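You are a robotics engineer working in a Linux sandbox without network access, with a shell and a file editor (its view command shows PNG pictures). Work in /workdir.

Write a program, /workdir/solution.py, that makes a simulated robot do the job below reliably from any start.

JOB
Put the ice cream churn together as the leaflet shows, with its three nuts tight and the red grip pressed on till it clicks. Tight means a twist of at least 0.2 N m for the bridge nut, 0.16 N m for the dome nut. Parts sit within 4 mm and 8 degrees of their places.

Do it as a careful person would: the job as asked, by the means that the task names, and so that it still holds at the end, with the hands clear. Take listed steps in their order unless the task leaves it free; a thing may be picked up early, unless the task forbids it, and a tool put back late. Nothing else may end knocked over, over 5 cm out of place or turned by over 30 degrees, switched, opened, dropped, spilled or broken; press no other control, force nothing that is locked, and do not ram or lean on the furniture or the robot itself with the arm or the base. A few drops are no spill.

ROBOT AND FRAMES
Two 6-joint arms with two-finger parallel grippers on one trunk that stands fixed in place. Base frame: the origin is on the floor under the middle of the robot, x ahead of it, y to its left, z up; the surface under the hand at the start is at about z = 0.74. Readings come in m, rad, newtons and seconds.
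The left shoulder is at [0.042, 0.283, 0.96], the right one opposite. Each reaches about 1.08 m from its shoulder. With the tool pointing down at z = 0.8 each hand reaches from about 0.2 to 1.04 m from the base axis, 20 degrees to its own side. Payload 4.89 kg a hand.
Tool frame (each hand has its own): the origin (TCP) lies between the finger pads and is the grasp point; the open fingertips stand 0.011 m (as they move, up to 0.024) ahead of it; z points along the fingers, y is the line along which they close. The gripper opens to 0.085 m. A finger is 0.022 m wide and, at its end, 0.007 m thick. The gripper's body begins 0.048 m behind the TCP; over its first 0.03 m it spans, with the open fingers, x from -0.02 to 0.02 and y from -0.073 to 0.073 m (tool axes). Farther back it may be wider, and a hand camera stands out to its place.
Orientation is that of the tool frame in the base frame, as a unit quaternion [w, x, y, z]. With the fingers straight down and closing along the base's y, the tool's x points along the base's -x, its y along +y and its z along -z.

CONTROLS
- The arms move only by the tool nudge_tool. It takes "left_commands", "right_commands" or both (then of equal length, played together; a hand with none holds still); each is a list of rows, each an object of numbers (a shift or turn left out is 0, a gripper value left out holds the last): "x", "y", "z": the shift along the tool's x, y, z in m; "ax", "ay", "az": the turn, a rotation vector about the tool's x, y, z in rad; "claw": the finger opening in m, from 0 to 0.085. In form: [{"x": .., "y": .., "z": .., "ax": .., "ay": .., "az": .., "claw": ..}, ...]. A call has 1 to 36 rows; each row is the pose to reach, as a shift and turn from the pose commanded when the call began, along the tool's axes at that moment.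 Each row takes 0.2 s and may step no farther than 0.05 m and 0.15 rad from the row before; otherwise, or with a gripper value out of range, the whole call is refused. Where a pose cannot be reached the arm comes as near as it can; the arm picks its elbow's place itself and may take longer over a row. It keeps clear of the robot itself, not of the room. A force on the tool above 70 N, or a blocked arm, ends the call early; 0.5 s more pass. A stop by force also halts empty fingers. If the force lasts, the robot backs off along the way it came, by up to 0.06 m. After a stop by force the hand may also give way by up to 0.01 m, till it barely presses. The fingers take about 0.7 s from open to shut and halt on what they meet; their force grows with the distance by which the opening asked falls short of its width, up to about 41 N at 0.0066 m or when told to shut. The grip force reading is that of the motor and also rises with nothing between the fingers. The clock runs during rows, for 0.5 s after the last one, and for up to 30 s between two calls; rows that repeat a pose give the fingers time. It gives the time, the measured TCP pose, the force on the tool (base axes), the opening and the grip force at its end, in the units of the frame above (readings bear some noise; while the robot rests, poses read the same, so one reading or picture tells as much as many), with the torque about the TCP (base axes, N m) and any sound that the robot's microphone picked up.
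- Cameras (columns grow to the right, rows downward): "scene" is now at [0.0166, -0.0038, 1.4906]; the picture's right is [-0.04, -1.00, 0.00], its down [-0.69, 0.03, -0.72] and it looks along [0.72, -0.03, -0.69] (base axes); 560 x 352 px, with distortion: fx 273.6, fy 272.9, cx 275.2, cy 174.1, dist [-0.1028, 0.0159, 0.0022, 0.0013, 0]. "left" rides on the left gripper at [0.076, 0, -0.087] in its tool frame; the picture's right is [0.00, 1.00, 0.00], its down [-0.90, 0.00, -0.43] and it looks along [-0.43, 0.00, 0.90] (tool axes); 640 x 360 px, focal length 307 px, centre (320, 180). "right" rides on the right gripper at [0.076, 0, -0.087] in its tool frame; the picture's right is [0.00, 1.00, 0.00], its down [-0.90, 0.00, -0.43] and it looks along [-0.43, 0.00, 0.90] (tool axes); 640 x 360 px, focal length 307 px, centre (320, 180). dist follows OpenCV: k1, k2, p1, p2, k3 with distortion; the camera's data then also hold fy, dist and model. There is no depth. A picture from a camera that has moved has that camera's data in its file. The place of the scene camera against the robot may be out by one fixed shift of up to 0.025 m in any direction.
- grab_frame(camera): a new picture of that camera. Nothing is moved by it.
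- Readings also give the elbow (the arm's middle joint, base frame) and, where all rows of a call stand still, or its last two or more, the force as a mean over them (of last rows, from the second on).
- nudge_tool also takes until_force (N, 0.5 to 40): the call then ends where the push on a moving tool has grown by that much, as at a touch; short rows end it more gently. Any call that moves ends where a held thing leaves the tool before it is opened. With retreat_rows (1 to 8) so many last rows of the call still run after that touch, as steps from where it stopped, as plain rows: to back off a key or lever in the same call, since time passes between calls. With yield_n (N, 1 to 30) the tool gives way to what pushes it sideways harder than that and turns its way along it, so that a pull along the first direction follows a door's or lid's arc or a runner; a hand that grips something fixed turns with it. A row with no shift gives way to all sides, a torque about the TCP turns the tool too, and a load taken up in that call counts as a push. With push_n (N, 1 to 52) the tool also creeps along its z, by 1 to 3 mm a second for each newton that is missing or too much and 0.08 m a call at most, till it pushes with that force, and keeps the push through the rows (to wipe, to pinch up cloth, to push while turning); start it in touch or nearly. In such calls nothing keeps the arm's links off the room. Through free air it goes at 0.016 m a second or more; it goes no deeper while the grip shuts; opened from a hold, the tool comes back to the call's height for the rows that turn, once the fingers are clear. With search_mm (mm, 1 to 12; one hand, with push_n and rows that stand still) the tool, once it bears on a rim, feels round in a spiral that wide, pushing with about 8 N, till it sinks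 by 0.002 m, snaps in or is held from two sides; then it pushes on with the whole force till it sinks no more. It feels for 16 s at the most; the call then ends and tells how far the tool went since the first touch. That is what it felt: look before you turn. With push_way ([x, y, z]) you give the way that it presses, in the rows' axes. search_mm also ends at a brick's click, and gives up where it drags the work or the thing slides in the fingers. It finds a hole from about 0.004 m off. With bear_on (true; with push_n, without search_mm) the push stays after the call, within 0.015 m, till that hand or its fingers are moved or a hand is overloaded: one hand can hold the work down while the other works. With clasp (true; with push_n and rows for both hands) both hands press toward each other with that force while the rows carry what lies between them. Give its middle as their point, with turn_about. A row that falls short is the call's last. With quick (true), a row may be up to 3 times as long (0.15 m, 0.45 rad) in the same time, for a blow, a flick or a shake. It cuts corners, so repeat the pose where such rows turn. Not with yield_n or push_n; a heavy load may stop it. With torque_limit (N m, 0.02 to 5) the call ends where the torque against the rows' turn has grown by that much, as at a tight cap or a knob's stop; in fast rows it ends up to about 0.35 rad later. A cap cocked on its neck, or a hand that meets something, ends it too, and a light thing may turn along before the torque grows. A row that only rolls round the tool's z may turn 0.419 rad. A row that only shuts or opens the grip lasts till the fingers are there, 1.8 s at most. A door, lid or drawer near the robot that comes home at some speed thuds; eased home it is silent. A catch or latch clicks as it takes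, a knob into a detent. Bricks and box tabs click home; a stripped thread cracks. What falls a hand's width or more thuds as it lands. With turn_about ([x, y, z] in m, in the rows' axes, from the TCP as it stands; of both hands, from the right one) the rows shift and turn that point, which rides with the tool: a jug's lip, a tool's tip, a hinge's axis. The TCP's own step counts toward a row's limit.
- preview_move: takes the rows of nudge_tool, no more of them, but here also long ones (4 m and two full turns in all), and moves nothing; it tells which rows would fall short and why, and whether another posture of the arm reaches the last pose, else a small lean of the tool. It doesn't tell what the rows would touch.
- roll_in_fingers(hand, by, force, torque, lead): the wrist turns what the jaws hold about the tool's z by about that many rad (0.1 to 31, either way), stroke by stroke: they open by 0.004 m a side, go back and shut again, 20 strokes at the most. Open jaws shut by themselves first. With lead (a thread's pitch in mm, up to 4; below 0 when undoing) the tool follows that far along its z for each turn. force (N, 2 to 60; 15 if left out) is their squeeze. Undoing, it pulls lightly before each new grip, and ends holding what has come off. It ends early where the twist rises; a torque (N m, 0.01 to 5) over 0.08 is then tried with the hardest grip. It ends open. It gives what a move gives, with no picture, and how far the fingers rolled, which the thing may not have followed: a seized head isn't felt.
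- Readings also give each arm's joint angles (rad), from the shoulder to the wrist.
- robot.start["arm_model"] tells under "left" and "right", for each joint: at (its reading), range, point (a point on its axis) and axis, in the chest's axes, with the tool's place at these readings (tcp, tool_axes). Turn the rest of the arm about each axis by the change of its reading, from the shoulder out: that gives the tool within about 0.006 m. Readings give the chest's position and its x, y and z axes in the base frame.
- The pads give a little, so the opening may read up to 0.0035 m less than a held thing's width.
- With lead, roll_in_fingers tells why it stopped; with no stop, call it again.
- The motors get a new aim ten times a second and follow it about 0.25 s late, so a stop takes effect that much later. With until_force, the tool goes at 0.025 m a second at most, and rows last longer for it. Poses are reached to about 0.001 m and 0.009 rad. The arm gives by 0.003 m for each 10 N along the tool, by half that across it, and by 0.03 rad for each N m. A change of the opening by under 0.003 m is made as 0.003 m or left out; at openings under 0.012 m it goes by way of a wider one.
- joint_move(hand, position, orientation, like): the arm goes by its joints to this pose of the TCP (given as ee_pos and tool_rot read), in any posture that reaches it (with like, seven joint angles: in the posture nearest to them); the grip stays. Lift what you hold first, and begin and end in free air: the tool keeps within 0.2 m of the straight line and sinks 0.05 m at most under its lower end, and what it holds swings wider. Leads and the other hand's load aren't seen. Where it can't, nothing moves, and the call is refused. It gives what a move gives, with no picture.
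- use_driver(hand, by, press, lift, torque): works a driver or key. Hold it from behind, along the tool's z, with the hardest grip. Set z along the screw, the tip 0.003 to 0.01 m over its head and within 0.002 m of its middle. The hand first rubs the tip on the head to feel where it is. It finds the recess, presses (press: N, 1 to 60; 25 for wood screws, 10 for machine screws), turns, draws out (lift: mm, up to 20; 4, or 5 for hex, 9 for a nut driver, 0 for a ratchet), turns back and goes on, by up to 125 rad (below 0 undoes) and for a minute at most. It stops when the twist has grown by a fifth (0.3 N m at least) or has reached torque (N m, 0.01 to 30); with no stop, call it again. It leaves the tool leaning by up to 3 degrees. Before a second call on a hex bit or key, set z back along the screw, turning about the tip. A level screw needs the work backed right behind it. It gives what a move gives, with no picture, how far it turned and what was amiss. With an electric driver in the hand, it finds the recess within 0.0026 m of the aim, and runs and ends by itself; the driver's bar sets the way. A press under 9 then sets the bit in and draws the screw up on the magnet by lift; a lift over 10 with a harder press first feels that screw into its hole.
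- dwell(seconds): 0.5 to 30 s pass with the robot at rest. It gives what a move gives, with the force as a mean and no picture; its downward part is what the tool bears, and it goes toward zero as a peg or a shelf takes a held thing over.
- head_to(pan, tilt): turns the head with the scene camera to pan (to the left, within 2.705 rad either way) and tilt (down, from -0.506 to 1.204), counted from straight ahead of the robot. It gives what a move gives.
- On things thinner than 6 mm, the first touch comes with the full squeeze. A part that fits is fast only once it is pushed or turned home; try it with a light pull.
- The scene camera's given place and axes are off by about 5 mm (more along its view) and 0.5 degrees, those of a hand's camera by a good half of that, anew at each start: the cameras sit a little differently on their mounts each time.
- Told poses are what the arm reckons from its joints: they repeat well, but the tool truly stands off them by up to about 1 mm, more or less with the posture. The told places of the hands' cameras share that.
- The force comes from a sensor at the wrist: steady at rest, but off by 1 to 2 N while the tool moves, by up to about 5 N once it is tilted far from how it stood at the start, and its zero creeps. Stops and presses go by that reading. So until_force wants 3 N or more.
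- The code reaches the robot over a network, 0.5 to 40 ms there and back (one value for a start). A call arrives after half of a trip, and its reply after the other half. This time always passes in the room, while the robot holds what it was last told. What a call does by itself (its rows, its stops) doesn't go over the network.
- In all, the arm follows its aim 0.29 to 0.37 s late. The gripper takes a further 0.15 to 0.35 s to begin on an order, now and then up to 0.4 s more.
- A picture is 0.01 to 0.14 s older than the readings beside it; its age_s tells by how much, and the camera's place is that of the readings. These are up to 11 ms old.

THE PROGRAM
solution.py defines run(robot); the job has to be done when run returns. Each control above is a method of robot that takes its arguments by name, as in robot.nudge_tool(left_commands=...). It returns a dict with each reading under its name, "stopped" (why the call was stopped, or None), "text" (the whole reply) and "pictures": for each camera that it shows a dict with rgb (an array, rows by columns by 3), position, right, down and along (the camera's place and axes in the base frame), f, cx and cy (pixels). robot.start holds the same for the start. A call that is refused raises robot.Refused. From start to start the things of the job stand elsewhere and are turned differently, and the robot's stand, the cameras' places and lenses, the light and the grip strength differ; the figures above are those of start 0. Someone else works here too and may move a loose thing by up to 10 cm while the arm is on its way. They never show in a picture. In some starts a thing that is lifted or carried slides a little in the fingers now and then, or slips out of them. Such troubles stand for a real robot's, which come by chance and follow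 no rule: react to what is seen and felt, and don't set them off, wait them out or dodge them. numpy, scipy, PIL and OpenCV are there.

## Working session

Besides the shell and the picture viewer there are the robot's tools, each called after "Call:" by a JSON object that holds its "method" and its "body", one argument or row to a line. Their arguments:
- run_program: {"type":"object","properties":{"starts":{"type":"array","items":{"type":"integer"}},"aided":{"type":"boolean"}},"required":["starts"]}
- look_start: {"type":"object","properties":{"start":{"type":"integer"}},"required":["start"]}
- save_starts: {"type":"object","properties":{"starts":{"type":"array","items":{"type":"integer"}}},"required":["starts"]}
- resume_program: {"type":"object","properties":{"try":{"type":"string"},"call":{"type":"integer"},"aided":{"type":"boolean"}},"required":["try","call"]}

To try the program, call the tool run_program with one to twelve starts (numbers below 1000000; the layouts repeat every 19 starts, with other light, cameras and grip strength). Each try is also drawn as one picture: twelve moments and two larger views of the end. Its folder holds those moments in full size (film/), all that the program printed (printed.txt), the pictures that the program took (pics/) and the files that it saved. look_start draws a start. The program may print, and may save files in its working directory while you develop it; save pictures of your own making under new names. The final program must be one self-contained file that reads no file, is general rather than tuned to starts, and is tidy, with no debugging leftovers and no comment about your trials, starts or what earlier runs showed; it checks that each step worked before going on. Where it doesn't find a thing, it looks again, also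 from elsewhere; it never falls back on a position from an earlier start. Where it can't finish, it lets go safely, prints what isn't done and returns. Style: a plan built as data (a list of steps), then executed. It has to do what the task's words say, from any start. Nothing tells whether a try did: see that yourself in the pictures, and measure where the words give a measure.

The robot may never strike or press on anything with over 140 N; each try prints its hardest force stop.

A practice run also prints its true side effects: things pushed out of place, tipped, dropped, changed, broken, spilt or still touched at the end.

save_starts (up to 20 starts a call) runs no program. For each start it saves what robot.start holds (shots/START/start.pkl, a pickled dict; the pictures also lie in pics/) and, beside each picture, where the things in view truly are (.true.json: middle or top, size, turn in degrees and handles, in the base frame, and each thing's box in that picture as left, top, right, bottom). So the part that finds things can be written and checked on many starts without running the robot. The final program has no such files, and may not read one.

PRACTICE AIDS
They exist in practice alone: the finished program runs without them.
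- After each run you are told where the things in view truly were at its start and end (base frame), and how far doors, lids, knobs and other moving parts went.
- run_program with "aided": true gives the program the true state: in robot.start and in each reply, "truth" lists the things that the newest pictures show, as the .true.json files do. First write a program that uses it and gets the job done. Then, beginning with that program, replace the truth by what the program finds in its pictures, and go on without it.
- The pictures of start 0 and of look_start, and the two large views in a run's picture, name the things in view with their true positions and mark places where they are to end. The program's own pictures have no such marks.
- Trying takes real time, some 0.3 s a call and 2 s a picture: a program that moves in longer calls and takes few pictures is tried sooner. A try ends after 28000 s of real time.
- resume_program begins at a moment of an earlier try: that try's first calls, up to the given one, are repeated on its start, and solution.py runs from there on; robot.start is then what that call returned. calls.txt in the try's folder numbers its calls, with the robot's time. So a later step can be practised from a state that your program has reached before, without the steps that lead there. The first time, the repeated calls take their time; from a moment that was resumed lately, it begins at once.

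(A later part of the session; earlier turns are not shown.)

```bash
cd /workdir; cat src/75_look*
```

```text
# ----------------------------------------------------------------------------- knowing where things are

STOCK = ("tub", "board", "board", "leaflet", "bridge", "lid", "ring", "pack", "pack", "pack", "pack", "can", "dasher",
         "crank", "grip", "bush", "dome", "spacer", "nut", "nut")
# The least score at which a thing counts as seen.
SURE = {"tub": 0.28, "board": 0.3, "leaflet": 0.3, "bridge": 0.4, "lid": 0.35, "ring": 0.3, "pack": 0.28, "can": 0.36,
        "dasher": 0.25, "crank": 0.36, "grip": 0.25, "bush": 0.3, "dome": 0.25, "spacer": 0.32, "nut": 0.24}
TWINS = {"bush": "dome", "dome": "bush"}


class Eyes:
    """Finds the things, and keeps the world's picture of them true."""

    def __init__(self, robot, world, hands):
        self.robot, self.world, self.hands = robot, world, hands

    def find_table(self):
        pictures = self.robot.start["pictures"]
        scene = Shot(pictures["scene"])
        self.world.table, score = find_table([scene])
        for pan in (0.0, -0.7, 0.7):
            if score < 0.5:
                self.robot.head_to(pan=pan, tilt=0.75)
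                other = Shot(self.robot.grab_frame(camera="scene")["pictures"]["scene"])
                score, self.world.table, scene = max((score, self.world.table, scene), (*find_table([other])[::-1], other), key=first)
        return scene

    def survey(self):
        """Look the table over from above until every thing has been found."""
        world, scene = self.world, self.find_table()
        unseen = Shape([Block(rectangle(850, 1200, 425), 0, 195), Block(rectangle(350, 900, 650), 0, 290)])
        survey = Survey(self)
        shots = []
        for count in (9, 4, 4):
            world.things = [Thing("unseen", world.table, 0, unseen)]
            shots += [survey.look() for _ in range(count)]
            missing = self.take_stock(shots, scene)
            if not missing:
                return
        if {"tub", "board"} & set(missing):
            raise Trouble("not found: " + ", ".join(missing))

    def take_stock(self, shots, scene):
        world, missing = self.world, []
        for hand in self.hands:
            hand.mount = NOMINAL_MOUNT
            own = [shot for shot in shots if shot.hand is hand]
            if own:
                centre_mount(hand, own[:3])
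        world.table, world.things = find_table(shots)[0], []
        view = PlanView(shots, world.table @ shift(-0.03, -0.63), 0.72, 1.26)
        for kind in STOCK:
            back = PlanView(shots + [scene], world.table @ shift(0.42, -0.5), 0.4, 1.0)
            taken = world.solids(() if kind == "board" else world.all("board", "racks", "holders"))
            score, T = sightings(kind, back if kind == "leaflet" else view, world.solids(), taken)[0]
            log("found", kind, round(score, 2))
            if score < SURE[kind]:
                missing.append(kind)
                continue
            world.things.append(Thing(kind, squared_up(kind, T), {"board": 0, "leaflet": 0.01}.get(kind, 3 * MM)))
            if kind == "board":
                T = T @ turn(Z, np.pi * (T[:3, 0] @ world.table[:3, 0] < 0))
                fixture = max("racks", "holders", key=lambda k: agreement(matches_for(SHAPES[k], T, shots, 2), T))
                world.things.append(Thing(fixture, T, MM))
            if kind == "leaflet":
                self.calibrate(shots, world.all("tub", "board"))
        return missing

    def calibrate(self, shots, landmarks):
        for hand in self.hands:
            own = [shot for shot in shots if shot.hand is hand]
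            if own:
                calibrate(hand, own, [(thing.shape, thing.T) for thing in landmarks])

    def nearest_hand(self, point):
        return min(self.hands, key=lambda hand: np.linalg.norm(point - shoulder(hand.side)))

    def views(self, hand, target, distance, count=2, skip=()):
        shots = []
        for _ in range(count):
            shots.append(hand.view(target, distance, shots, skip=skip))
        return shots

    def search(self, thing, shots, around, span):
        """Look for a thing in a square round a place."""
        view = PlanView(shots, shift(around[0] - span, around[1] - span, TABLE), 2 * span, 2 * span)
        flat = self.world.all("board", "racks", "holders")
        return sightings(thing.kind, view, self.world.solids([thing]), self.world.solids([thing, *flat]))

    def refit(self, thing, shots):
        """Fit a loose thing closely. One that is seen to lie flat is taken to lie quite flat."""
        others = self.world.solids([thing])
        T, matches = fit(thing.shape, thing.T, shots, stiffness(0.004, 0.15), others, (4, 2, 1.5))
        score = agreement(matches, T)
        upward = max(np.vstack([T[:3, :3].T, -T[:3, :3].T]), key=lambda axis: axis[2])
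        if angle_between(upward, Z) < 0.2 and (thing.kind in TURNS or abs(T[2, 2]) > 0.9):
            levelling = turn(unit(np.cross(upward, Z)), angle_between(upward, Z))
            guess = about(carry(T, thing.shape.centre), levelling) @ T
            flat, matches = fit(thing.shape, guess, shots, stiffness(0.004, (0.0005, 0.0005, 0.15)), others, (2, 1.5))
            if agreement(matches, flat) > 0.9 * score:
                T, score = flat, agreement(matches, flat)
        thing.T = squared_up(thing.kind, T)
        return score

    def look_closely(self, thing):
        """Fit a loose thing at or next to its known place. Returns the pictures, or None if it is not there."""
        shots = self.views(self.nearest_hand(thing.centre), thing.centre, 0.15 + thing.shape.radius, skip=[thing])
        score, T = self.search(thing, shots, thing.centre, 0.024 + thing.shape.radius / 4)[0]
        before = thing.T
        known = self.refit(thing, shots)
        if score > 1.1 * known * max(0.6, plausibility(thing.kind, thing.T, self.world.solids([thing]))):
            thing.T = T
            known = self.refit(thing, shots)
        log("locate", thing.kind, round(score, 2), round(known, 2), thing.centre, round(np.degrees(lean(thing.T))), round(lowest(thing.kind, thing.T), 4))
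        self.tell_from_twin(thing, known, shots)
        thing.lost = known < SURE[thing.kind]
        if thing.lost:
            thing.T = before
        return None if thing.lost else shots

    def tell_from_twin(self, thing, score, shots):
        """The two brass parts look alike from afar. If one turns out to be the other, their names are swapped."""
        kind, others = TWINS.get(thing.kind), self.world.solids([thing])
        if kind and not any(twin.fitted for twin in self.world.all(kind)):
            rival, T = best_fit(kind, all_rests(kind, thing.centre, others), shots, others)
            log("twin", round(rival, 2))
            if rival > max(1.05 * score, SURE[kind]):
                for twin in self.world.all(kind):
                    twin.kind = thing.kind
                thing.kind, thing.T, thing.lost = kind, T, False
                raise Trouble(f"the {kind} was mistaken for the {TWINS[kind]}")

    def look_around(self, thing, span):
        """Look for a lost thing near where it was, keeping clear of wherever it may be; with no span, all over the table.
        Returns close pictures of it, or None."""
        world, before, around = self.world, thing.T, thing.centre
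        tall = min(2 * thing.shape.radius, 0.18) / MM
        unseen = Thing("unseen", shift(*around[:2], TABLE), 0, Shape([rod(100 + tall / 2, 0, tall)]))
        world.things.append(unseen)
        try:
            if span:
                shots = self.views(self.nearest_hand(around), around, 0.2 + span / 2, 2 + int(span / 0.15), [unseen, thing])
            else:
                survey = Survey(self)
                shots = [survey.look() for _ in range(10)]
        finally:
            world.things.remove(unseen)
        for score, T in self.search(thing, shots, around if span else carry(world.table, 0.3 * X), span or 0.65)[:2]:
            log("search", thing.kind, span, round(score, 2))
            if score > 0.75 * SURE[thing.kind]:
                thing.T = T
                if close := self.look_closely(thing):
                    return close
        thing.T = before
        return None

    def locate(self, thing, spans=(0.18, 0.35, None)):
        """Look at a loose thing closely, and ever more widely if it is not where it was. Returns the close pictures."""
        shots = None if thing.lost else self.look_closely(thing)
        for span in spans:
            shots = shots or self.look_around(thing, span)
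        if not shots:
            raise Trouble(f"the {thing.kind} is not to be seen")
        for other in self.world.loose():
            if other is not thing and gap_from_above(other.skin, thing.skin) < 0.15:
                self.follow(other, shots)
        return shots

    def follow(self, thing, shots):
        """If the pictures show a thing's place but not the thing, see whether they show it close by."""
        T, matches = fit(thing.shape, thing.T, shots, stiffness(0.003, 0.05), self.world.solids([thing]), (4, 2))
        if any(len(match) > match.total / 2 for match in matches) and agreement(matches, T) < SURE[thing.kind]:
            score, T = self.search(thing, shots, thing.centre, 0.12)[0]
            log("neighbour", thing.kind, round(score, 2), thing.centre, carry(T, thing.shape.centre))
            if score > 1.3 * SURE[thing.kind]:
                thing.T = squared_up(thing.kind, T)

    def hunt(self, kind):
        """Look all over the table for a part that has not been seen yet."""
        thing = Thing(kind, self.world.table @ shift(0.7))
        thing.lost = True
        self.locate(thing, [None])
        self.world.things.append(thing)
        return thing

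    def measure_tub(self):
        """Measure the tub from all sides, and by it how the cameras sit."""
        tub, shots = self.world.all("tub")[0], []
        for hand in self.hands:
            if np.linalg.norm(tub.centre - shoulder(hand.side)) < 0.95:
                shots += self.views(hand, tub.centre, 0.25, 3, [tub])
        tub.T = fit(tub.shape, tub.T, shots, FLAT, (), (12, 6, 3))[0]
        self.calibrate(shots, [tub])
        tub.T, matches = fit(tub.shape, tub.T, shots, stiffness((0.003, 0.003, 0.001), (0.0005, 0.0005, 0.02)), (), (2, 1.5))
        tub.margin = 0
        log("tub", agreement(matches, tub.T), tub.T[:3, 3], [step_between(NOMINAL_MOUNT, h.mount) * 1e3 for h in self.hands])
        if agreement(matches, tub.T) < SURE["tub"]:
            self.locate(tub)
            raise Trouble("the tub was not where it was expected")

    def remeasure(self, thing, shots, skip=()):
        """Fit anew a part of the work, which may have given a little."""
        tilt = 0.02 if thing.kind in ("dasher", "crank") else 0.002
        prior = stiffness((0.0015, 0.0015, 0.001), (tilt, tilt, 0.02 if thing.kind in TURNS else 1e-4))
        T, matches = fit(thing.shape, thing.T, shots, prior, self.world.solids([thing, *skip]), (4, 2, 1.5))
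        log("seat", thing.kind, round(agreement(matches, T), 2), step_between(thing.T, T) * 1e3, T[:3, 3])
        thing.T = moved(T, (thing.T[2, 3] - T[2, 3]) * Z)
        return agreement(matches, T)

    def measure_crank(self):
        """See which way the crank points. It may droop on its shaft, but is taken to be level."""
        crank = self.world.all("crank")[0]
        shots = self.views(self.nearest_hand(crank.centre), crank.T[:3, 3], 0.21, skip=[crank])
        prior, others = stiffness(0.0015, (0.06, 0.06, 0.15)), self.world.solids([crank])
        fits = [fit(crank.shape, crank.T @ turn(Z, k * np.pi / 12), shots, prior, others) for k in range(24)]
        score, T = max(((agreement(matches, T), T) for T, matches in fits), key=first)
        log("crank", round(score, 2), step_between(crank.T, T) * 1e3)
        if score < SURE["crank"]:
            raise Trouble("the crank is not to be seen on its shaft")
        crank.T = frame(np.r_[T[:2, 3], crank.T[2, 3]], Z, T[:3, 0])
        return crank

    def sits(self, hand, thing, place, give=0.0):
        """Whether a part that was let go sits at its place, or at most so much higher. If not, it is taken to be where
        it is seen, or lost."""
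        thing.T, shots, others = place, [hand.snap()], self.world.solids([thing])
        prior = stiffness((0.002, 0.002, 0.004), (0.04, 0.04, 0.05 if thing.kind in TURNS else 1e-4))
        middle = pose(thing.shape.centre)
        for highest in (give, 0.1):
            shots.append(hand.view(thing.centre, 0.13 + thing.shape.radius, shots, skip=[thing]))
            fits = [fit(thing.shape, lifted(place, rise), shots, prior, others, (6, 3, 1.5)) for rise in np.arange(0, highest + MM, 4 * MM)]
            score, T = max(((agreement(matches, T), T) for T, matches in fits), key=first)
            off = step_between(place @ middle, T @ middle)
            log("confirm", thing.kind, round(score, 2), off * 1e3)
            thing.lost = score < SURE[thing.kind]
            if not thing.lost and np.hypot(*off[:2]) < 0.004 and -0.004 < off[2] < 0.0035 + give and np.linalg.norm(off[3:]) < 0.17:
                if thing.kind not in ("pack", "dasher"):
                    thing.T = pose(np.r_[T[:2, 3], (T if give else place)[2, 3]], place[:3, :3])
                return True
        thing.T = place if thing.lost else T
        return False
```

```bash
cd /workdir; cat src/80_grasp* src/82_tub* src/85_work*
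```

```text
# ----------------------------------------------------------------------------- choosing a grasp

DOWN = frame(0, -Z, -X)
APPROACH, LIFT, FINGER_ROOM = 0.045, 0.03, 1.2 * MM


@dataclass(frozen=True)
class Grasp:
    at: np.ndarray
    width: float
    cost: float


def pinches(point, width, depths, most_lean, axes=(np.eye(4),), cost=0.0):
    """Grasps that shut on a point of a part (mm) along the y of the given axes. They lean about that line by up to so
    many degrees, and the fingertips reach past the point by one of the depths, of which the first is the best."""
    found = []
    for base in axes:
        for slant in np.radians(np.arange(-most_lean, most_lean + 1, 15)):
            for roll in (0, np.pi):
                at = pose(np.multiply(point, MM)) @ base @ turn(Y, slant) @ DOWN @ turn(Z, roll)
                found += [Grasp(at @ shift(z=depth * MM - tip_ahead(width * MM)), width * MM, cost + 0.7 * rank)
                          for rank, depth in enumerate(depths)]
    return found


def spins(*degrees):
    return lying(*degrees, about=Z)


def anyhow(length, height, width):
    """Grasps on a small round part from the side of its foot, at a height where it has some width, or by its two ends."""
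    return (pinches((0, 0, height), width, (4, 1.5, -1), 75, lying(180), 1)
            + pinches((0, 0, length / 2), length, (5.5, 2.5), 0, lying(90), 1.5))


# Grasps with which a part can be fitted, and those that are only good for moving it.
GRASPS = {
    "can": pinches((0, 40.2, 92), 3.4, (12, 7), 60),
    "pack": pinches((0, 0, 84), 44, (9, 4, 0), 90, spins(90)),
    "dasher": (pinches((0, 0, 146), 10, (14, 9), 90, spins(0, 22.5, 45, 67.5))
               + pinches((0, 0, 122), 10, (12, 6), 90, spins(0, 22.5, 45, 67.5), 1.5)),
    "ring": pinches((0, 41.6, 10.5), 10.4, (8, 5, 3, 1), 45),
    "lid": pinches((0, 0, 18), 27.6, (6, 4, 1), 45),
    "bridge": pinches((0, 0, 5), 33.7, (8, 5, 3), 45),
    "nut": pinches((0, 0, 12.4), 27.2, (7, 4.5, 2), 90),
    "bush": pinches((0, 0, 14), 25.4, (4.5, 2, 0), 90),
    "spacer": pinches((0, 0, 6), 21, (4, 1.5, -1), 90),
    "crank": pinches((-2, 0, 6), 25, (4, 1.5, -1), 45),
    "dome": pinches((0, 0, 6), 23, (4, 1.5, -1), 90),
    "grip": pinches((0, 0, 27), 23.4, (10, 5, 2), 90),
}
SIDE_GRASPS = {
    "pack": (pinches((0, 0, 82), 17.6, (10, 4), 90) + pinches((0, 0, 47), 17.6, (10,), 45, lying(90, about=Y), 0.5)
             + pinches((0, 0, 47), 44, (6, 3), 45, [spins(90)[0] @ turn(Y, np.pi / 2)], 0.5)
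             + pinches((0, 0, 47), 46, (1, -2), 45, [spins(90)[0] @ turn(Y, np.pi / 2) @ R for R in lying(12, -12)], 3)),
    "dasher": (pinches((0, 0, 112), 10, (10,), 90, [R @ turn(X, np.pi) for R in spins(0, 45)])
               + pinches((31.5, 0, 66), 4, (7,), 45, lying(90, about=Y)) + pinches((31.5, 0, 35), 4, (7,), 45, lying(90, about=Y), 1)),
    "crank": (pinches((-CRANK_THROW, 0, 25), 6.4, (9, 5), 45, spins(0, 30, 60, 90, 120, 150), 0.5)
              + pinches((-25, 0, 5.8), 11.6, (6, 3), 45, lying(90, -90), 0.5)
              + pinches((-2, 0, 6), 25, (4, 1.5), 45, lying(180), 0.5)),
    "grip": anyhow(39.6, 14, 22), "nut": anyhow(17.8, 12.4, 27.2), "bush": anyhow(20, 14, 25.4),
    "spacer": anyhow(10.8, 6, 21), "dome": anyhow(19.8, 6, 23),
}
# How many turns about its axis leave a part as it was, and the parts that are also the same upside down.
TURNS = {"tub": 1, "pack": 2, "bridge": 2, "dasher": 4, "crank": 1}
ROUND_TURNS, REVERSIBLE = 24, ("pack", "bridge", "spacer")


def likenesses(kind):
    """The moves, in a part's own axes, after which it is as it was."""
    count = TURNS.get(kind, ROUND_TURNS)
    turns = [turn(Z, 2 * np.pi * k / count) for k in range(count)]
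    flip = about(SHAPES[kind].centre, turn(X, np.pi))
    return np.array(turns + [flip @ T for T in turns if kind in REVERSIBLE])


def alike(kind, A, B):
    """Whether a part lies much the same at two poses."""
    middle = pose(SHAPES[kind].centre)
    return any(np.less(apart(A @ likeness @ middle, B @ middle), (0.04, 0.3)).all() for likeness in likenesses(kind))


def squared_up(kind, T):
    """The same pose of a part, right way up if it is reversible, and with its y axis level if it is round."""
    if kind in REVERSIBLE and lean(T) > np.pi / 2:
        T = T @ likenesses(kind)[-1]
    if kind not in TURNS and 0.1 < lean(T) < 3:
        T = frame(T[:3, 3], T[:3, 2], Z)
    return T


def strain(side, tools):
    """How awkward tool poses are for an arm: stretched, across the body, wrist bent far or tool far from upright."""
    q = joints_for(side, tools)
    cost = (2.5 * ramp(q[..., 2], 1.0, 0.3) + 25 * np.maximum(0, q[..., 0] - 0.6) + 0.2 * np.abs(q[..., 5])
            + 2 * ramp(np.abs(q[..., 4] - np.pi / 2), 0.8, 1.3) + 1.2 * np.arccos(np.clip(-tools[..., 2, 2], -1, 1)) ** 2
            + np.abs(tools[..., 2, 1]))
    usable = (q[..., 2] > 0.4) & (np.abs(q[..., 5]) < 2.85) & (q[..., 0] < 0.85) & (np.abs(tools[..., 2, 1]) < 0.75)
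    return np.where(usable, cost, np.inf)


def lifted(tools, height):
    tools = np.array(tools)
    tools[..., 2, 3] += height
    return tools


@dataclass(frozen=True)
class Move:
    """A way to carry a part: the hand, the grasp and its spare width, and the part's poses at both ends."""
    hand: Hand
    grasp: Grasp
    spare: float
    start: np.ndarray
    goal: np.ndarray


def room_to_grip(hand, tool, width, spare, rise, skip):
    """Whether open fingers can go in or out along the tool, and shut fingers up or down."""
    along = [tool @ shift(z=-back) for back in (0, 0.008, 0.02, APPROACH)]
    upward = [lifted(tool, height) for height in np.linspace(0, rise, 2 + int(rise / 0.02))]
    return (hand.room(along, width + spare, loaded=False) > FINGER_ROOM
            and hand.room(upward, width, skip, loaded=False) > FINGER_ROOM)


def first_free(hand, thing, poses, costs, grasp, rise, spares):
    """The cheapest of a part's poses at which a grasp has room, and the spare width to open by; else None."""
    rows = np.argsort(costs)[:np.isfinite(costs).sum()]
    if not len(rows):
        return None
    balls = gripper_balls(round(grasp.width / MM))
    rooms = hand.world.room(np.array([placed(poses[i] @ grasp.at, balls) for i in rows]), [thing], 0.005)
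    for spare in spares:
        for i in rows[rooms > FINGER_ROOM][:6]:
            with thing.as_if_at(poses[i]):
                if room_to_grip(hand, poses[i] @ grasp.at, grasp.width, spare, rise, [thing]):
                    return poses[i], spare
    return None


def plan_move(hands, thing, goals, rise, grasps):
    """The handiest way to take a part from where it lies to one of the goals, coming down from `rise` over it."""
    starts = thing.T @ likenesses(thing.kind)
    options = []
    for hand in hands:
        for grasp in grasps:
            taking, putting = starts @ grasp.at, goals @ grasp.at
            pick = strain(hand.side, taking) + 0.5 * strain(hand.side, lifted(taking, LIFT))
            put = strain(hand.side, putting) + 0.5 * strain(hand.side, lifted(putting, rise))
            options.append((grasp.cost + pick.min() + put.min(initial=np.inf), hand, grasp, pick, put))
    for cost, hand, grasp, pick, put in sorted(options, key=first):
        if np.isinf(cost):
            break
        start = first_free(hand, thing, starts, pick, grasp, LIFT, (0.016, 0.008))
        goal = start and first_free(hand, thing, goals, put, grasp, rise, (0.007,))
        if goal:
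            return Move(hand, grasp, start[1], start[0], goal[0])
    return None


# ----------------------------------------------------------------------------- where the tub should stand

TUB_RADIUS = 0.092


def work_strain(T):
    """How awkward the work on a tub is for the two arms."""
    points = carry(T, [(0, 0, 0.25), (POST_SPAN * MM, 0, 0.22), (-POST_SPAN * MM, 0, 0.22)])
    tools = np.array([moved(DOWN, point) for point in points])
    costs = sorted(min(strain(side, tools).max(), 4.0) for side in SIDE)
    return costs[0] + 0.5 * costs[1]


def tub_place(world, tub):
    """The place within handy reach to which the tub can be slid without meeting a board or the table's edge."""
    spots = grid_over(world.table, np.arange(0.12, 0.4, 0.01), np.arange(-0.15, 0.151, 0.01)).reshape(-1, 3)
    ways = np.linspace(tub.T[:3, 3], spots, 12)
    for board in world.all("board"):
        gaps = board.shape.distance(carry(inverse(board.T), ways.reshape(-1, 3)), 0.2).reshape(len(ways), -1)
        ways = ways[:, gaps.min(0) >= np.minimum(gaps[0], TUB_RADIUS + 0.008)]
    places = [pose(spot, tub.T[:3, :3]) for spot in ways[-1]]
    return min([tub.T] + places, key=lambda T: work_strain(T) + (0 if T is tub.T else 0.25 + 1.5 * apart(T, tub.T)[0]))


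def towing_grasps(tub, way):
    """Grasps on the tub's wall or posts at the side that leads as it slides the given way."""
    lead = np.arctan2(*(way @ tub.T[:3, :3])[1::-1])
    grasps = []
    for off in np.radians((0, 10, -10, 20, -20)):
        grasps += pinches(level(lead + off) * 86 + 72 * Z, 11, (12,), 30, [turn(Z, lead + off - np.pi / 2)], 4 * abs(off))
    for post in (0, np.pi):
        off = abs(wrap(lead - post))
        if off < 0.7:
            grasps += pinches(level(post) * POST_SPAN + 128 * Z, 23.2, (12,), 30, spins(0, 90), 4 * off)
    return grasps


# ----------------------------------------------------------------------------- handling the parts

TOUCH, SQUEEZE = 5.0, 0.009


def grip(thing, move, shots):
    """Go over a thing, look once more, go down and shut the fingers on it."""
    hand, grasp = move.hand, move.grasp
    likeness = inverse(thing.T) @ move.start
    hand.travel(move.start @ grasp.at @ shift(z=-APPROACH), grasp.width + move.spare)
    shot = hand.snap()
    prior = stiffness(0.002, 0.001 if thing.kind == "tub" else 0.01)
    T, matches = fit(thing.shape, thing.T, shots + [shot], prior, hand.world.solids([thing]), (3, 1.5))
    score = agreement([match for match in matches if match.shot is shot], T)
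    log("pregrasp", thing.kind, round(score, 2), step_between(thing.T, T) * 1e3)
    if score < 0.6 * SURE[thing.kind]:
        thing.lost = True
        raise Trouble(f"the {thing.kind} is no longer where it was")
    thing.T = T @ likeness
    tool = thing.T @ grasp.at
    stopped = hand.line(tool @ shift(z=-0.015), 0.006, until_force=TOUCH) or hand.line(tool, 0.003, until_force=TOUCH)
    if not stopped:
        hand.set_fingers(grasp.width - SQUEEZE)
    log("gripped", stopped, round(hand.opening * 1e3, 1), round(grasp.width * 1e3, 1), step_between(tool, hand.tool) * 1e3, hand.force)
    if stopped or not max(0.5 * MM, grasp.width - 6 * MM) < hand.opening < grasp.width + 4.5 * MM:
        let_go(hand, grasp.width + move.spare)
        raise Trouble(f"the fingers missed the {thing.kind}")
    hold = inverse(hand.tool) @ thing.T
    hand.load, hand.held_width = thing, min(hand.opening, grasp.width)
    hand.hold = moved(hold, Y * (inverse(grasp.at)[1, 3] - hold[1, 3]))


def way_up(hand):
    """Poses straight up, till the hand and its load are clear of all that they stand in or over."""
    tools = (lifted(hand.aim, rise) for rise in np.arange(LIFT, 0.14, 0.01))
    clear = next((tool for tool in tools if hand.room(tool) > 4 * MM), hand.raised(hand.aim, hand.aim[2, 3] + LIFT))
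    return straight(hand.aim, clear, 0.006)


def take(thing, move, shots):
    grip(thing, move, shots)
    move.hand.go(way_up(move.hand))


def let_go(hand, opening):
    hand.load = None
    hand.set_fingers(opening)
    back = next((back for back in (APPROACH, 0.03, 0.015) if reachable(hand.side, hand.aim @ shift(z=-back))), 0)
    hand.line(hand.aim @ shift(z=-back), 0.01)


def check_hold(hand, shots, gain=0.0):
    """Fit how a part sits in the fingers, allowing for its having slid or swung between them. The new fit is taken if
    it is so many times as good as the old."""
    riding = [copy.copy(shot) for shot in shots]
    for shot in riding:
        shot.screens = [(shape, inverse(shot.tool) @ T) for shape, T in hand.world.solids([hand.load])]
        shot.tool = np.eye(4)
    shape, pads = hand.load.shape, np.array([0, 0, 0.015])
    lever = np.eye(6)
    lever[:3, 3:] = np.cross(np.eye(3), hand.hold[:3, 3] - pads)
    prior = lever.T @ stiffness((0.003, 0.0007, 0.003), (0.04, 0.1, 0.04)) @ lever
    matches, guesses = matches_for(shape, hand.hold, riding, 1.5, strictness=0.3), [hand.hold]
    for scale in (1, 2, 4):
        slips = hand.random.normal(size=(1500, 6)) * (1.5 * MM * scale, 0.5 * MM, 1.5 * MM * scale, 0.04, 0.05 * scale, 0.03)
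        poses = np.array([nudged(pose(pads), slip) for slip in slips]) @ pose(-pads) @ hand.hold
        guesses += list(poses[np.argsort(-sum((match.scan(poses, 1.5) for match in matches), np.zeros(len(poses))))[:3]])
    fits = [fit(shape, guess, riding, prior, (), (4, 2, 1.5), hand.hold) for guess in guesses]
    scores = [agreement(found, T) for T, found in fits]
    scores[0] *= 1.06
    score, hold = max(scores), fits[int(np.argmax(scores))][0]
    log("hold", hand.load.kind, round(score, 2), step_between(hand.hold, hold) * 1e3, "first", round(scores[0], 2), "old", round(agreement(matches, hand.hold), 2))
    if score > max(0.5 * SURE[hand.load.kind], gain * agreement(matches, hand.hold)):
        hand.hold = hold
        hand.load.T = hand.tool @ hold


def set_down(hand, goal):
    hand.travel(lifted(goal @ inverse(hand.hold), LIFT))
    check_hold(hand, [hand.snap()])
    tool = goal @ inverse(hand.hold)
    stopped = hand.line(lifted(tool, 0.007), 0.005, until_force=TOUCH) or hand.line(lifted(tool, -0.004), 0.001, until_force=3)
    log("set down", stopped, step_between(tool, hand.tool) * 1e3, hand.force)
    let_go(hand, hand.opening + 0.012)


def resting_places(world, thing, lane=()):
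    """Poses in which a thing rests squarely at free spots, in batches: the most upright and the handiest first."""
    for R, _, _ in RESTS[thing.kind][thing.kind == "dasher":]:
        if abs(wrap(lean(R), np.pi / 2)) < 0.1:
            rests = [set_on(thing.shape, turn(Z, yaw) @ R, (0, 0, 0)) for yaw in np.arange(12) * np.pi / 6]
            spots = world.free_places(thing, rests, lane)
            turns = likenesses(thing.kind) if lean(R) > 0.1 else np.eye(4)[None]
            for batch in filter(None, (spots[:3], spots[3:])):
                yield np.concatenate([T @ turns for places in batch for T in places])


def put_back(hand):
    """Set what a hand holds down on the table."""
    grasp = Grasp(inverse(hand.hold), hand.opening, 0.0)
    for goals in resting_places(hand.world, hand.load):
        costs = strain(hand.side, goals @ grasp.at) + strain(hand.side, lifted(goals @ grasp.at, LIFT))
        found = first_free(hand, hand.load, goals, costs, grasp, LIFT, (0.012,))
        if found:
            return set_down(hand, found[0])
    raise Trouble(f"there is no place to put the {hand.load.kind}")


def plan_aside(hands, thing, is_good, lane=()):
    """A move to a free and handy place, as nearly upright as one grasp can make a thing, at a pose that is good."""
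    for goals in resting_places(hands[0].world, thing, lane):
        for _ in range(10):
            move = plan_move(hands, thing, goals, LIFT, GRASPS[thing.kind] + SIDE_GRASPS.get(thing.kind, []))
            if not move:
                break
            if is_good(move.goal):
                return move
            goals = np.array([T for T in goals if not alike(thing.kind, T, move.goal)]).reshape(-1, 4, 4)
    return None


def put_aside(thing, move, shots):
    log("aside", thing.kind, round(np.degrees(lean(move.goal))), move.goal[:3, 3])
    take(thing, move, shots)
    set_down(move.hand, move.goal)


def clear_away(eyes, thing, lane, is_good=lambda T: True):
    shots = eyes.locate(thing)
    thing.margin = 0
    move = plan_aside(eyes.hands, thing, is_good, [lane])
    if move:
        put_aside(thing, move, shots)
    return bool(move)


def recover(hands):
    """After trouble: the hands rise clear of the work, and put down what they hold."""
    for hand in hands:
        if hand.load:
            hand.set_fingers(hand.held_width - SQUEEZE)
        if hand.room(hand.aim) < TRAVEL_ROOM:
            hand.play(way_up(hand), until_force=12)
        if hand.load:
            put_back(hand)
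```

```bash
cd /workdir; cat src/86_crank* src/87_steps*
```

```text
# ----------------------------------------------------------------------------- steadying and swinging the crank

FORKS = pinches((-CRANK_THROW, 0, 26), 6.4, (7,), 90, spins(0, 20, -20, 40, -40))
FORK_OPEN, FORK_SLACK = 0.024, 0.0095


def plan_fork(hands, crank, swing=0.0, keep_off=None):
    """The handiest hand, and its poses with the fingers either side of the crank's pin as that swings by an angle."""
    arc = np.array([crank.T @ turn(Z, angle) for angle in np.linspace(0, swing, 1 + int(np.ceil(abs(swing) / 0.06)))])
    options = [(strain(hand.side, arc @ fork.at).max() + strain(hand.side, arc @ fork.at @ shift(z=-APPROACH)).max(), hand, arc @ fork.at)
               for hand in hands for fork in FORKS]
    for cost, hand, tools in sorted(options, key=first):
        if np.isinf(cost):
            break
        if keep_off is None or gap_between(hand.balls(tools[0], joints_for(hand.side, tools[0]), FORK_OPEN), keep_off) > ARM_GAP:
            way = [tools[0] @ shift(z=-APPROACH), *tools, tools[-1] @ shift(z=-APPROACH)]
            if min(hand.room(with_halves(way), FORK_OPEN, [crank]), hand.room(tools[0], FORK_OPEN)) > FINGER_ROOM:
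                return hand, tools
    return None


@contextlib.contextmanager
def pin_forked(hand, tool):
    """Keep the crank's pin between a hand's fingers, loosely enough for the crank to settle."""
    hand.travel(tool @ shift(z=-APPROACH), FORK_OPEN)
    try:
        stopped = hand.line(tool, 0.004, until_force=TOUCH) or hand.set_fingers(0.0)
        log("forked", stopped, hand.opening, hand.force)
        if stopped or not 0.002 < hand.opening < FORK_SLACK:
            raise Trouble("the fingers missed the crank's pin")
        hand.set_fingers(FORK_SLACK)
        hand.steadying = True
        yield
    finally:
        hand.steadying = False
        let_go(hand, FORK_OPEN)


def swing_crank(eyes, crank, angle):
    plan = plan_fork(eyes.hands, crank, angle)
    if not plan:
        raise Trouble("no hand can swing the crank")
    hand, tools = plan
    with pin_forked(hand, tools[0]):
        hand.play([*tools, tools[-1]], until_force=12)
        crank.T = crank.T @ turn(Z, angle)
    eyes.measure_crank()


def plan_steadying(crank, screwers):
    """For one of the hands' ways to screw on the shaft, how the other hand steadies the crank and how far that has to
    be swung first."""
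    for swing in np.radians(sorted(range(-150, 181, 30), key=abs)):
        for hand, tool in screwers:
            joints = joints_for(hand.side, tool)
            swept = np.vstack([hand.balls(tool @ turn(Z, k * np.pi / 8), joints, 0.036) for k in range(16)])
            with crank.as_if_at(crank.T @ turn(Z, swing)):
                plan = plan_fork([hand.other], crank, keep_off=swept)
            if plan and (not swing or plan_fork([hand, hand.other], crank, swing)):
                return swing, hand, tool, plan[1][0]
    raise Trouble("no hand can steady the crank")


# ----------------------------------------------------------------------------- the kinds of step

HOVER, SEATED, PECKS = 0.014, 0.002, 10


@dataclass(frozen=True)
class FindThings:
    name: str

    def do(self, eyes):
        eyes.survey()


@dataclass(frozen=True)
class DrawTub:
    """Slide the tub to within handy reach, then measure it and the cameras from close by."""
    name: str

    def do(self, eyes):
        world, tub = eyes.world, eyes.world.all("tub")[0]
        goal = tub_place(world, tub)
        if apart(goal, tub.T)[0] > 0.02:
            lane = np.vstack([carry(T, tub.shape.skin) for T in straight(tub.T, goal, 0.01)])
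            for thing in world.loose():
                if gap_from_above(thing.skin, lane) < 0.01 and not clear_away(eyes, thing, lane):
                    raise Trouble(f"the {thing.kind} is in the tub's way")
            self.tow(eyes, tub, goal)
        eyes.measure_tub()

    def tow(self, eyes, tub, goal):
        shots = eyes.locate(tub)
        tub.margin = 0
        goal = pose(goal[:3, 3], tub.T[:3, :3])
        move = plan_move(eyes.hands, tub, goal[None], 0.0, towing_grasps(tub, goal[:3, 3] - tub.T[:3, 3]))
        if not move:
            raise Trouble("no grasp on the tub is in reach")
        hand = move.hand
        grip(tub, move, shots)
        try:
            stopped = hand.line(moved(hand.aim, (goal[:3, 3] - tub.T[:3, 3]) * (1, 1, 0)), 0.008)
            log("towed", stopped, hand.force)
        finally:
            let_go(hand, move.grasp.width + 0.016)
        if stopped:
            raise Trouble(f"the tub does not slide: {stopped}")


class Hole:
    """Where a hole may be, given the spots that were tried: offsets along x, along y and round the part's rim."""

    def __init__(self, random, sight, keyed):
        """The hole is least surely placed along the camera's line of sight."""
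        errors = random.normal(size=(1500, 3)) * (1, 1, 0.7 * bool(keyed)) + random.normal(size=(1500, 1)) * sight * (1.5, 1.5, 0)
        self.spots = errors * random.choice((0.7, 1.2, 2.0), (1500, 1)) * MM
        self.odds = np.ones(len(self.spots))

    def chances(self, tried):
        return np.exp(-(cdist(np.reshape(tried, (-1, 3)), self.spots) / (1.0 * MM)) ** 3)

    def missed(self, spot):
        self.odds *= 1 - 0.9 * self.chances(spot)[0]

    def likeliest(self):
        return self.spots[(self.chances(self.spots) @ self.odds).argmax()]


def look_from_both_sides(hand, hover, point):
    """Two pictures of a place from either side of the hover pose, with the hand turned as it is there."""
    camera, shots = hover @ hand.mount, []
    for side in (1, -1):
        tools = [moved(hover, point - carry(camera, (side * aside, down, distance)))
                 for distance in np.arange(0.14, 0.36, 0.02) for aside in (0.055, 0.035) for down in (0.0, -0.03, 0.03)]
        tool = next((T for T in tools if np.isfinite(strain(hand.side, T)) and hand.room(T) > 0.012), None)
        if tool is not None:
            hand.travel(tool)
            shots.append(hand.snap())
    hand.travel(hover)
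    return shots if len(shots) == 2 else shots + [hand.snap()]


@dataclass(frozen=True)
class Fit:
    """Put a part at one of its places on a seat. On its way down it may catch at the given heights (mm) over that place.
    It comes to rest at `rest`, or up to `give` higher. One that must be turned right to go in is keyed at that radius."""
    name: str
    kind: str
    seat: str
    places: tuple
    catches: tuple
    rest: float = 0.0
    give: float = 0.0
    keyed: float = 0.0
    over_shaft: bool = False
    threaded: bool = False

    def do(self, eyes):
        thing, move = self.fetch(eyes)
        hand, seat = move.hand, eyes.world.all(self.seat)[0]
        within = inverse(seat.T) @ move.goal
        sight = unit(move.goal[:3, 3] - (move.goal @ move.grasp.at @ hand.mount)[:3, 3])
        holes = {catch: Hole(hand.random, sight, self.keyed) for catch in self.catches}
        eyes.world.sounds.clear()
        for _ in range(4):
            goal, mouth = self.line_up(eyes, hand, within)
            if self.lower(hand, goal, mouth, holes):
                break
            hand.go(straight(hand.aim, lifted(hand.aim, goal[2, 3] + self.catches[0] * MM + HOVER - thing.T[2, 3]), 0.006))
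        else:
            raise Trouble(f"the {self.kind} does not go into its place")
        let_go(hand, move.grasp.width + 0.007)
        middle = pose(thing.shape.centre)
        thing.home = seat.T @ min(self.places, key=lambda T: apart(T @ middle, within @ middle)[0])
        thing.fitted = eyes.sits(hand, thing, lifted(thing.home, self.rest * MM), self.give * MM)
        if not thing.fitted:
            raise Trouble(f"the {self.kind} does not sit in its place")

    def plan(self, hands, thing):
        world = hands[0].world
        seat, taken = world.all(self.seat)[0], [other.T for other in world.all(self.kind) if other.fitted]
        places = [seat.T @ place for place in self.places if all(apart(T, seat.T @ place)[0] > 0.02 for T in taken)]
        goals = np.concatenate([place @ likenesses(self.kind) for place in places])
        return plan_move(hands, thing, goals, self.catches[0] * MM + HOVER, GRASPS[self.kind])

    def plan_regrasp(self, hands, thing):
        """A move after which a part can be fitted, even if it ends a little off; else one that lays it down otherwise."""
        def fits_from(T):
            for off in (shift(0.01, 0.005) @ about(T[:3, 3], turn(Z, 0.05)), shift(0.003, -0.005) @ about(T[:3, 3], turn(Z, -0.05))):
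                with thing.as_if_at(off @ T):
                    if not self.plan(hands, thing):
                        return False
            return True

        return plan_aside(hands, thing, fits_from) or plan_aside(hands, thing, lambda T: not alike(self.kind, T, thing.T))

    def make_room(self, eyes, thing):
        """Clear away what keeps the hands from a part: the thing that alone does so, else the nearest."""
        def frees(other, T):
            with other.as_if_at(T):
                return bool(self.plan(eyes.hands, thing) or plan_aside(eyes.hands, thing, lambda T: True))

        others = sorted(((gap_from_above(other.skin, thing.skin), other) for other in eyes.world.loose() if other is not thing), key=first)
        return (any(frees(other, lifted(other.T, -1)) and clear_away(eyes, other, thing.skin, functools.partial(frees, other))
                    for gap, other in others if gap < 0.3)
                or any(clear_away(eyes, other, thing.skin) for gap, other in others if gap < 0.1))

    def fetch(self, eyes):
        """Take a part in a grasp with which it can be fitted. Where there is none, lay it down anew or make room."""
        hands = eyes.hands
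        loose = sorted(eyes.world.loose(self.kind) or [eyes.hunt(self.kind)], key=lambda t: (not t.lost, t.fetched, lean(t.T)))
        thing = next((thing for thing in loose if len(loose) == 1 or thing.lost or self.plan(hands, thing)), loose[0])
        thing.fetched += 1
        for _ in range(5):
            shots = eyes.locate(thing)
            thing.margin = 0
            if move := self.plan(hands, thing):
                log("move", move.hand.side, move.grasp.cost, [round(np.degrees(angle_between((T @ move.grasp.at)[:3, 2], -Z))) for T in (move.start, move.goal)])
                take(thing, move, shots)
                return thing, move
            if move := self.plan_regrasp(hands, thing):
                put_aside(thing, move, shots)
            elif not self.make_room(eyes, thing):
                break
        raise Trouble(f"no grasp on the {self.kind} was found")

    def line_up(self, eyes, hand, within):
        """Measure the held part and its seat. Returns the part's goal and the place where it first meets the work."""
        thing, seat = hand.load, eyes.world.all(self.seat)[0]
        goal, entry = seat.T @ within, self.catches[0] * MM
        shots = look_from_both_sides(hand, lifted(goal @ inverse(hand.hold), entry + HOVER), goal[:3, 3] + 0.8 * entry * Z)
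        check_hold(hand, shots)
        for shot in shots:
            shot.screens = [(thing.shape, shot.tool @ hand.hold)]
        eyes.remeasure(seat, shots, [thing])
        goal = seat.T @ within
        goal = frame(goal[:3, 3], goal[:3, 2] if self.seat == "crank" else Z * np.sign(goal[2, 2]), goal[:3, 0])
        mouth = goal[:3, 3]
        if self.over_shaft:
            dasher = eyes.world.all("dasher")[0]
            eyes.remeasure(dasher, shots, [thing])
            mouth = carry(dasher.T, (0, 0, SHAFT_TOP * MM))
        if hand.room([lifted(goal @ inverse(hand.hold), rise) for rise in (0, entry / 2, entry)], loaded=False) < -1.5 * MM:
            raise Trouble(f"the {self.kind} has slid too far in the fingers")
        return goal, mouth

    def heights(self, top):
        """The heights of a part on its way down, in short steps wherever it may meet something."""
        heights = [top]
        while heights[-1] > (self.rest - 4) * MM:
            near = any(-4 * MM < heights[-1] - catch * MM < 7 * MM for catch in (*self.catches, self.rest))
            heights.append(heights[-1] - (1.3 * MM if near else 5 * MM))
        return heights[1:]

    def lower(self, hand, goal, mouth, holes):
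        """Bring a held part down on its place. Where it catches, lift it a little and try close by. A nut sinks so little
        onto its thread that it first feels for the stud's top, off centre."""
        thing, entry, rim = hand.load, self.catches[0] * MM, (self.keyed or 1e9) * MM
        offset = 3.5 * MM * self.threaded * unit(hand.aim[:3, 1] * (1, 1, 0))
        top, highest = entry + 5 * MM, -np.inf

        def part_at(height, offset):
            toward_mouth = (mouth - goal[:3, 3]) * ramp(height, entry - 0.032, entry - 0.022)
            return nudged(goal, np.r_[toward_mouth[:2] + offset[:2], height, 0, 0, offset[2] / rim])

        def tool_at(height):
            return part_at(height, offset) @ inverse(hand.hold)

        hand.line(tool_at(entry + HOVER), 0.01)
        for peck in range(PECKS):
            hand.line(tool_at(top), 0.003, until_force=TOUCH)
            stopped = hand.play([tool_at(height) for height in self.heights(top)], until_force=TOUCH)
            log("peck", stopped, round((thing.T[2, 3] - goal[2, 3]) * 1e3, 1), step_between(part_at(thing.T[2, 3] - goal[2, 3], np.zeros(3)), thing.T) * 1e3, hand.force)
            check_hold(hand, [hand.snap()], gain=1.25)
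            height = thing.T[2, 3] - goal[2, 3]
            miss, highest = step_between(part_at(height, np.zeros(3)), thing.T), max(highest, height)
            sunk = not self.threaded or height < highest - 0.5 * (entry - self.rest * MM)
            if sunk and height < (self.rest + self.give) * MM + SEATED and np.linalg.norm(miss[3:5]) < 0.1:
                return True
            hole = holes[min(self.catches, key=lambda catch: abs(catch * MM - height))]
            hole.missed((*miss[:2], miss[5] * self.keyed * MM))
            offset = np.zeros(3) if self.threaded and not peck else hole.likeliest()
            top = max(height, highest * self.threaded) + 3 * MM
            hand.play([lifted(hand.aim, top - height)])
        return False


def straight_down_on(hands, thing, height, opening):
    """For each hand that has one, handiest first: a pose straight down with the fingertips at a height over a part."""
    tip = carry(thing.T, (0, 0, height))
    tools = np.array([moved(turn(Z, yaw) @ DOWN, tip + tip_ahead(opening) * Z) for yaw in np.arange(24) * np.pi / 12])
    options = [(cost, hand, tool) for hand in hands
               for cost, tool in zip(strain(hand.side, tools) + strain(hand.side, lifted(tools, APPROACH)), tools)]
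    found = {}
    for cost, hand, tool in sorted(options, key=first):
        if np.isfinite(cost) and hand not in found and hand.room([lifted(tool, up) for up in (0, 0.02, APPROACH)], opening, [thing]) > 0:
            found[hand] = tool
    if not found:
        raise Trouble(f"no hand gets straight down on the {thing.kind}")
    return list(found.items())


def next_to_fasten(world, kind):
    return next(thing for thing in world.all(kind) if thing.fitted and not thing.fast)


def is_home(eyes, hand, thing):
    """Whether a part that was being fastened is seen at its final place."""
    home = eyes.sits(hand, thing, thing.home)
    if thing.lost:
        thing.fitted = False
        raise Setback(f"the {thing.kind} has come off")
    return home


@dataclass(frozen=True)
class Tighten:
    """Screw a nut home with the given twist (N m). The fingertips come to a height (mm) over its foot. For a nut on the
    shaft, the other hand keeps the crank from turning along."""
    name: str
    kind: str
    twist: float
    height: float
    on_shaft: bool = False

    def do(self, eyes):
        thing, opening = next_to_fasten(eyes.world, self.kind), GRASPS[self.kind][0].width + 0.012
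        screwers = straight_down_on(eyes.hands, thing, self.height * MM, opening)
        (hand, tool), steadied = screwers[0], contextlib.nullcontext()
        if self.on_shaft:
            crank = eyes.measure_crank()
            swing, hand, tool, fork = plan_steadying(crank, screwers)
            log("steady", swing, hand.side, fork[:3, 2])
            if swing:
                swing_crank(eyes, crank, swing)
            steadied = pin_forked(hand.other, fork)
        with steadied:
            tight = self.screw(eyes, hand, tool, thing, opening)
        thing.fast = is_home(eyes, hand, thing) and tight
        if not thing.fast:
            raise Trouble(f"the {self.kind} did not come tight")

    def screw(self, eyes, hand, tool, thing, opening):
        hand.travel(lifted(tool, APPROACH), opening)
        before = thing.T
        if eyes.remeasure(thing, look_from_both_sides(hand, hand.aim, thing.centre)) < 0.8 * SURE[self.kind]:
            return False
        tool = moved(tool, (thing.T[:3, 3] - before[:3, 3]) * (1, 1, 0))
        hand.line(lifted(tool, 0.02), 0.006)
        try:
            if hand.line(tool, 0.003, until_force=TOUCH):
                raise Trouble(f"the fingers do not get round the {self.kind}")
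            for _ in range(5):
                reply = hand.robot.roll_in_fingers(hand=hand.side, by=14, force=30, torque=self.twist, lead=1.0)
                hand.take_reply(reply)
                log("rolled", extras(reply), step_between(tool, hand.tool) * 1e3, hand.force)
                if reply["stopped"]:
                    break
        finally:
            let_go(hand, opening)
        return "torque asked" in (reply["stopped"] or "")


@dataclass(frozen=True)
class SwingAcross:
    """Swing the crank till it stands square to the bridge."""
    name: str

    def do(self, eyes):
        crank, bridge = eyes.measure_crank(), eyes.world.all("bridge")[0]
        for _ in range(4):
            off = wrap(heading(bridge.T) + np.pi / 2 - heading(crank.T), np.pi)
            if abs(off) < 0.045:
                return
            swing_crank(eyes, crank, off + np.sign(off) * 0.025)
        raise Trouble("the crank does not stay across the bridge")


@dataclass(frozen=True)
class Press:
    """Press a part home with the shut fingers, with one force (N) after another, till it clicks."""
    name: str
    kind: str
    forces: tuple

    def do(self, eyes):
        thing = next_to_fasten(eyes.world, self.kind)
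        hand, tool = straight_down_on(eyes.hands, thing, thing.shape.points[:, 2].max(), 0.0)[0]

        def clicked():
            return any("snap" in sound or "click" in sound for sound in eyes.world.sounds)

        hand.travel(lifted(tool, APPROACH), 0.0)
        touched = hand.line(lifted(tool, 0.008), 0.006, until_force=TOUCH) or hand.line(lifted(tool, -0.012), 0.0013, until_force=TOUCH)
        log("touched", touched, step_between(tool, hand.tool) * 1e3)
        for force in self.forces:
            if touched and not clicked():
                hand.play([hand.aim] * 12, push_n=force)
                log("pressed", force, step_between(tool, hand.tool) * 1e3, hand.force, extras(hand.reply))
        hand.line(lifted(tool, APPROACH), 0.01)
        thing.fast = is_home(eyes, hand, thing) and clicked()
        if not thing.fast:
            raise Trouble(f"the {self.kind} did not click home")
```

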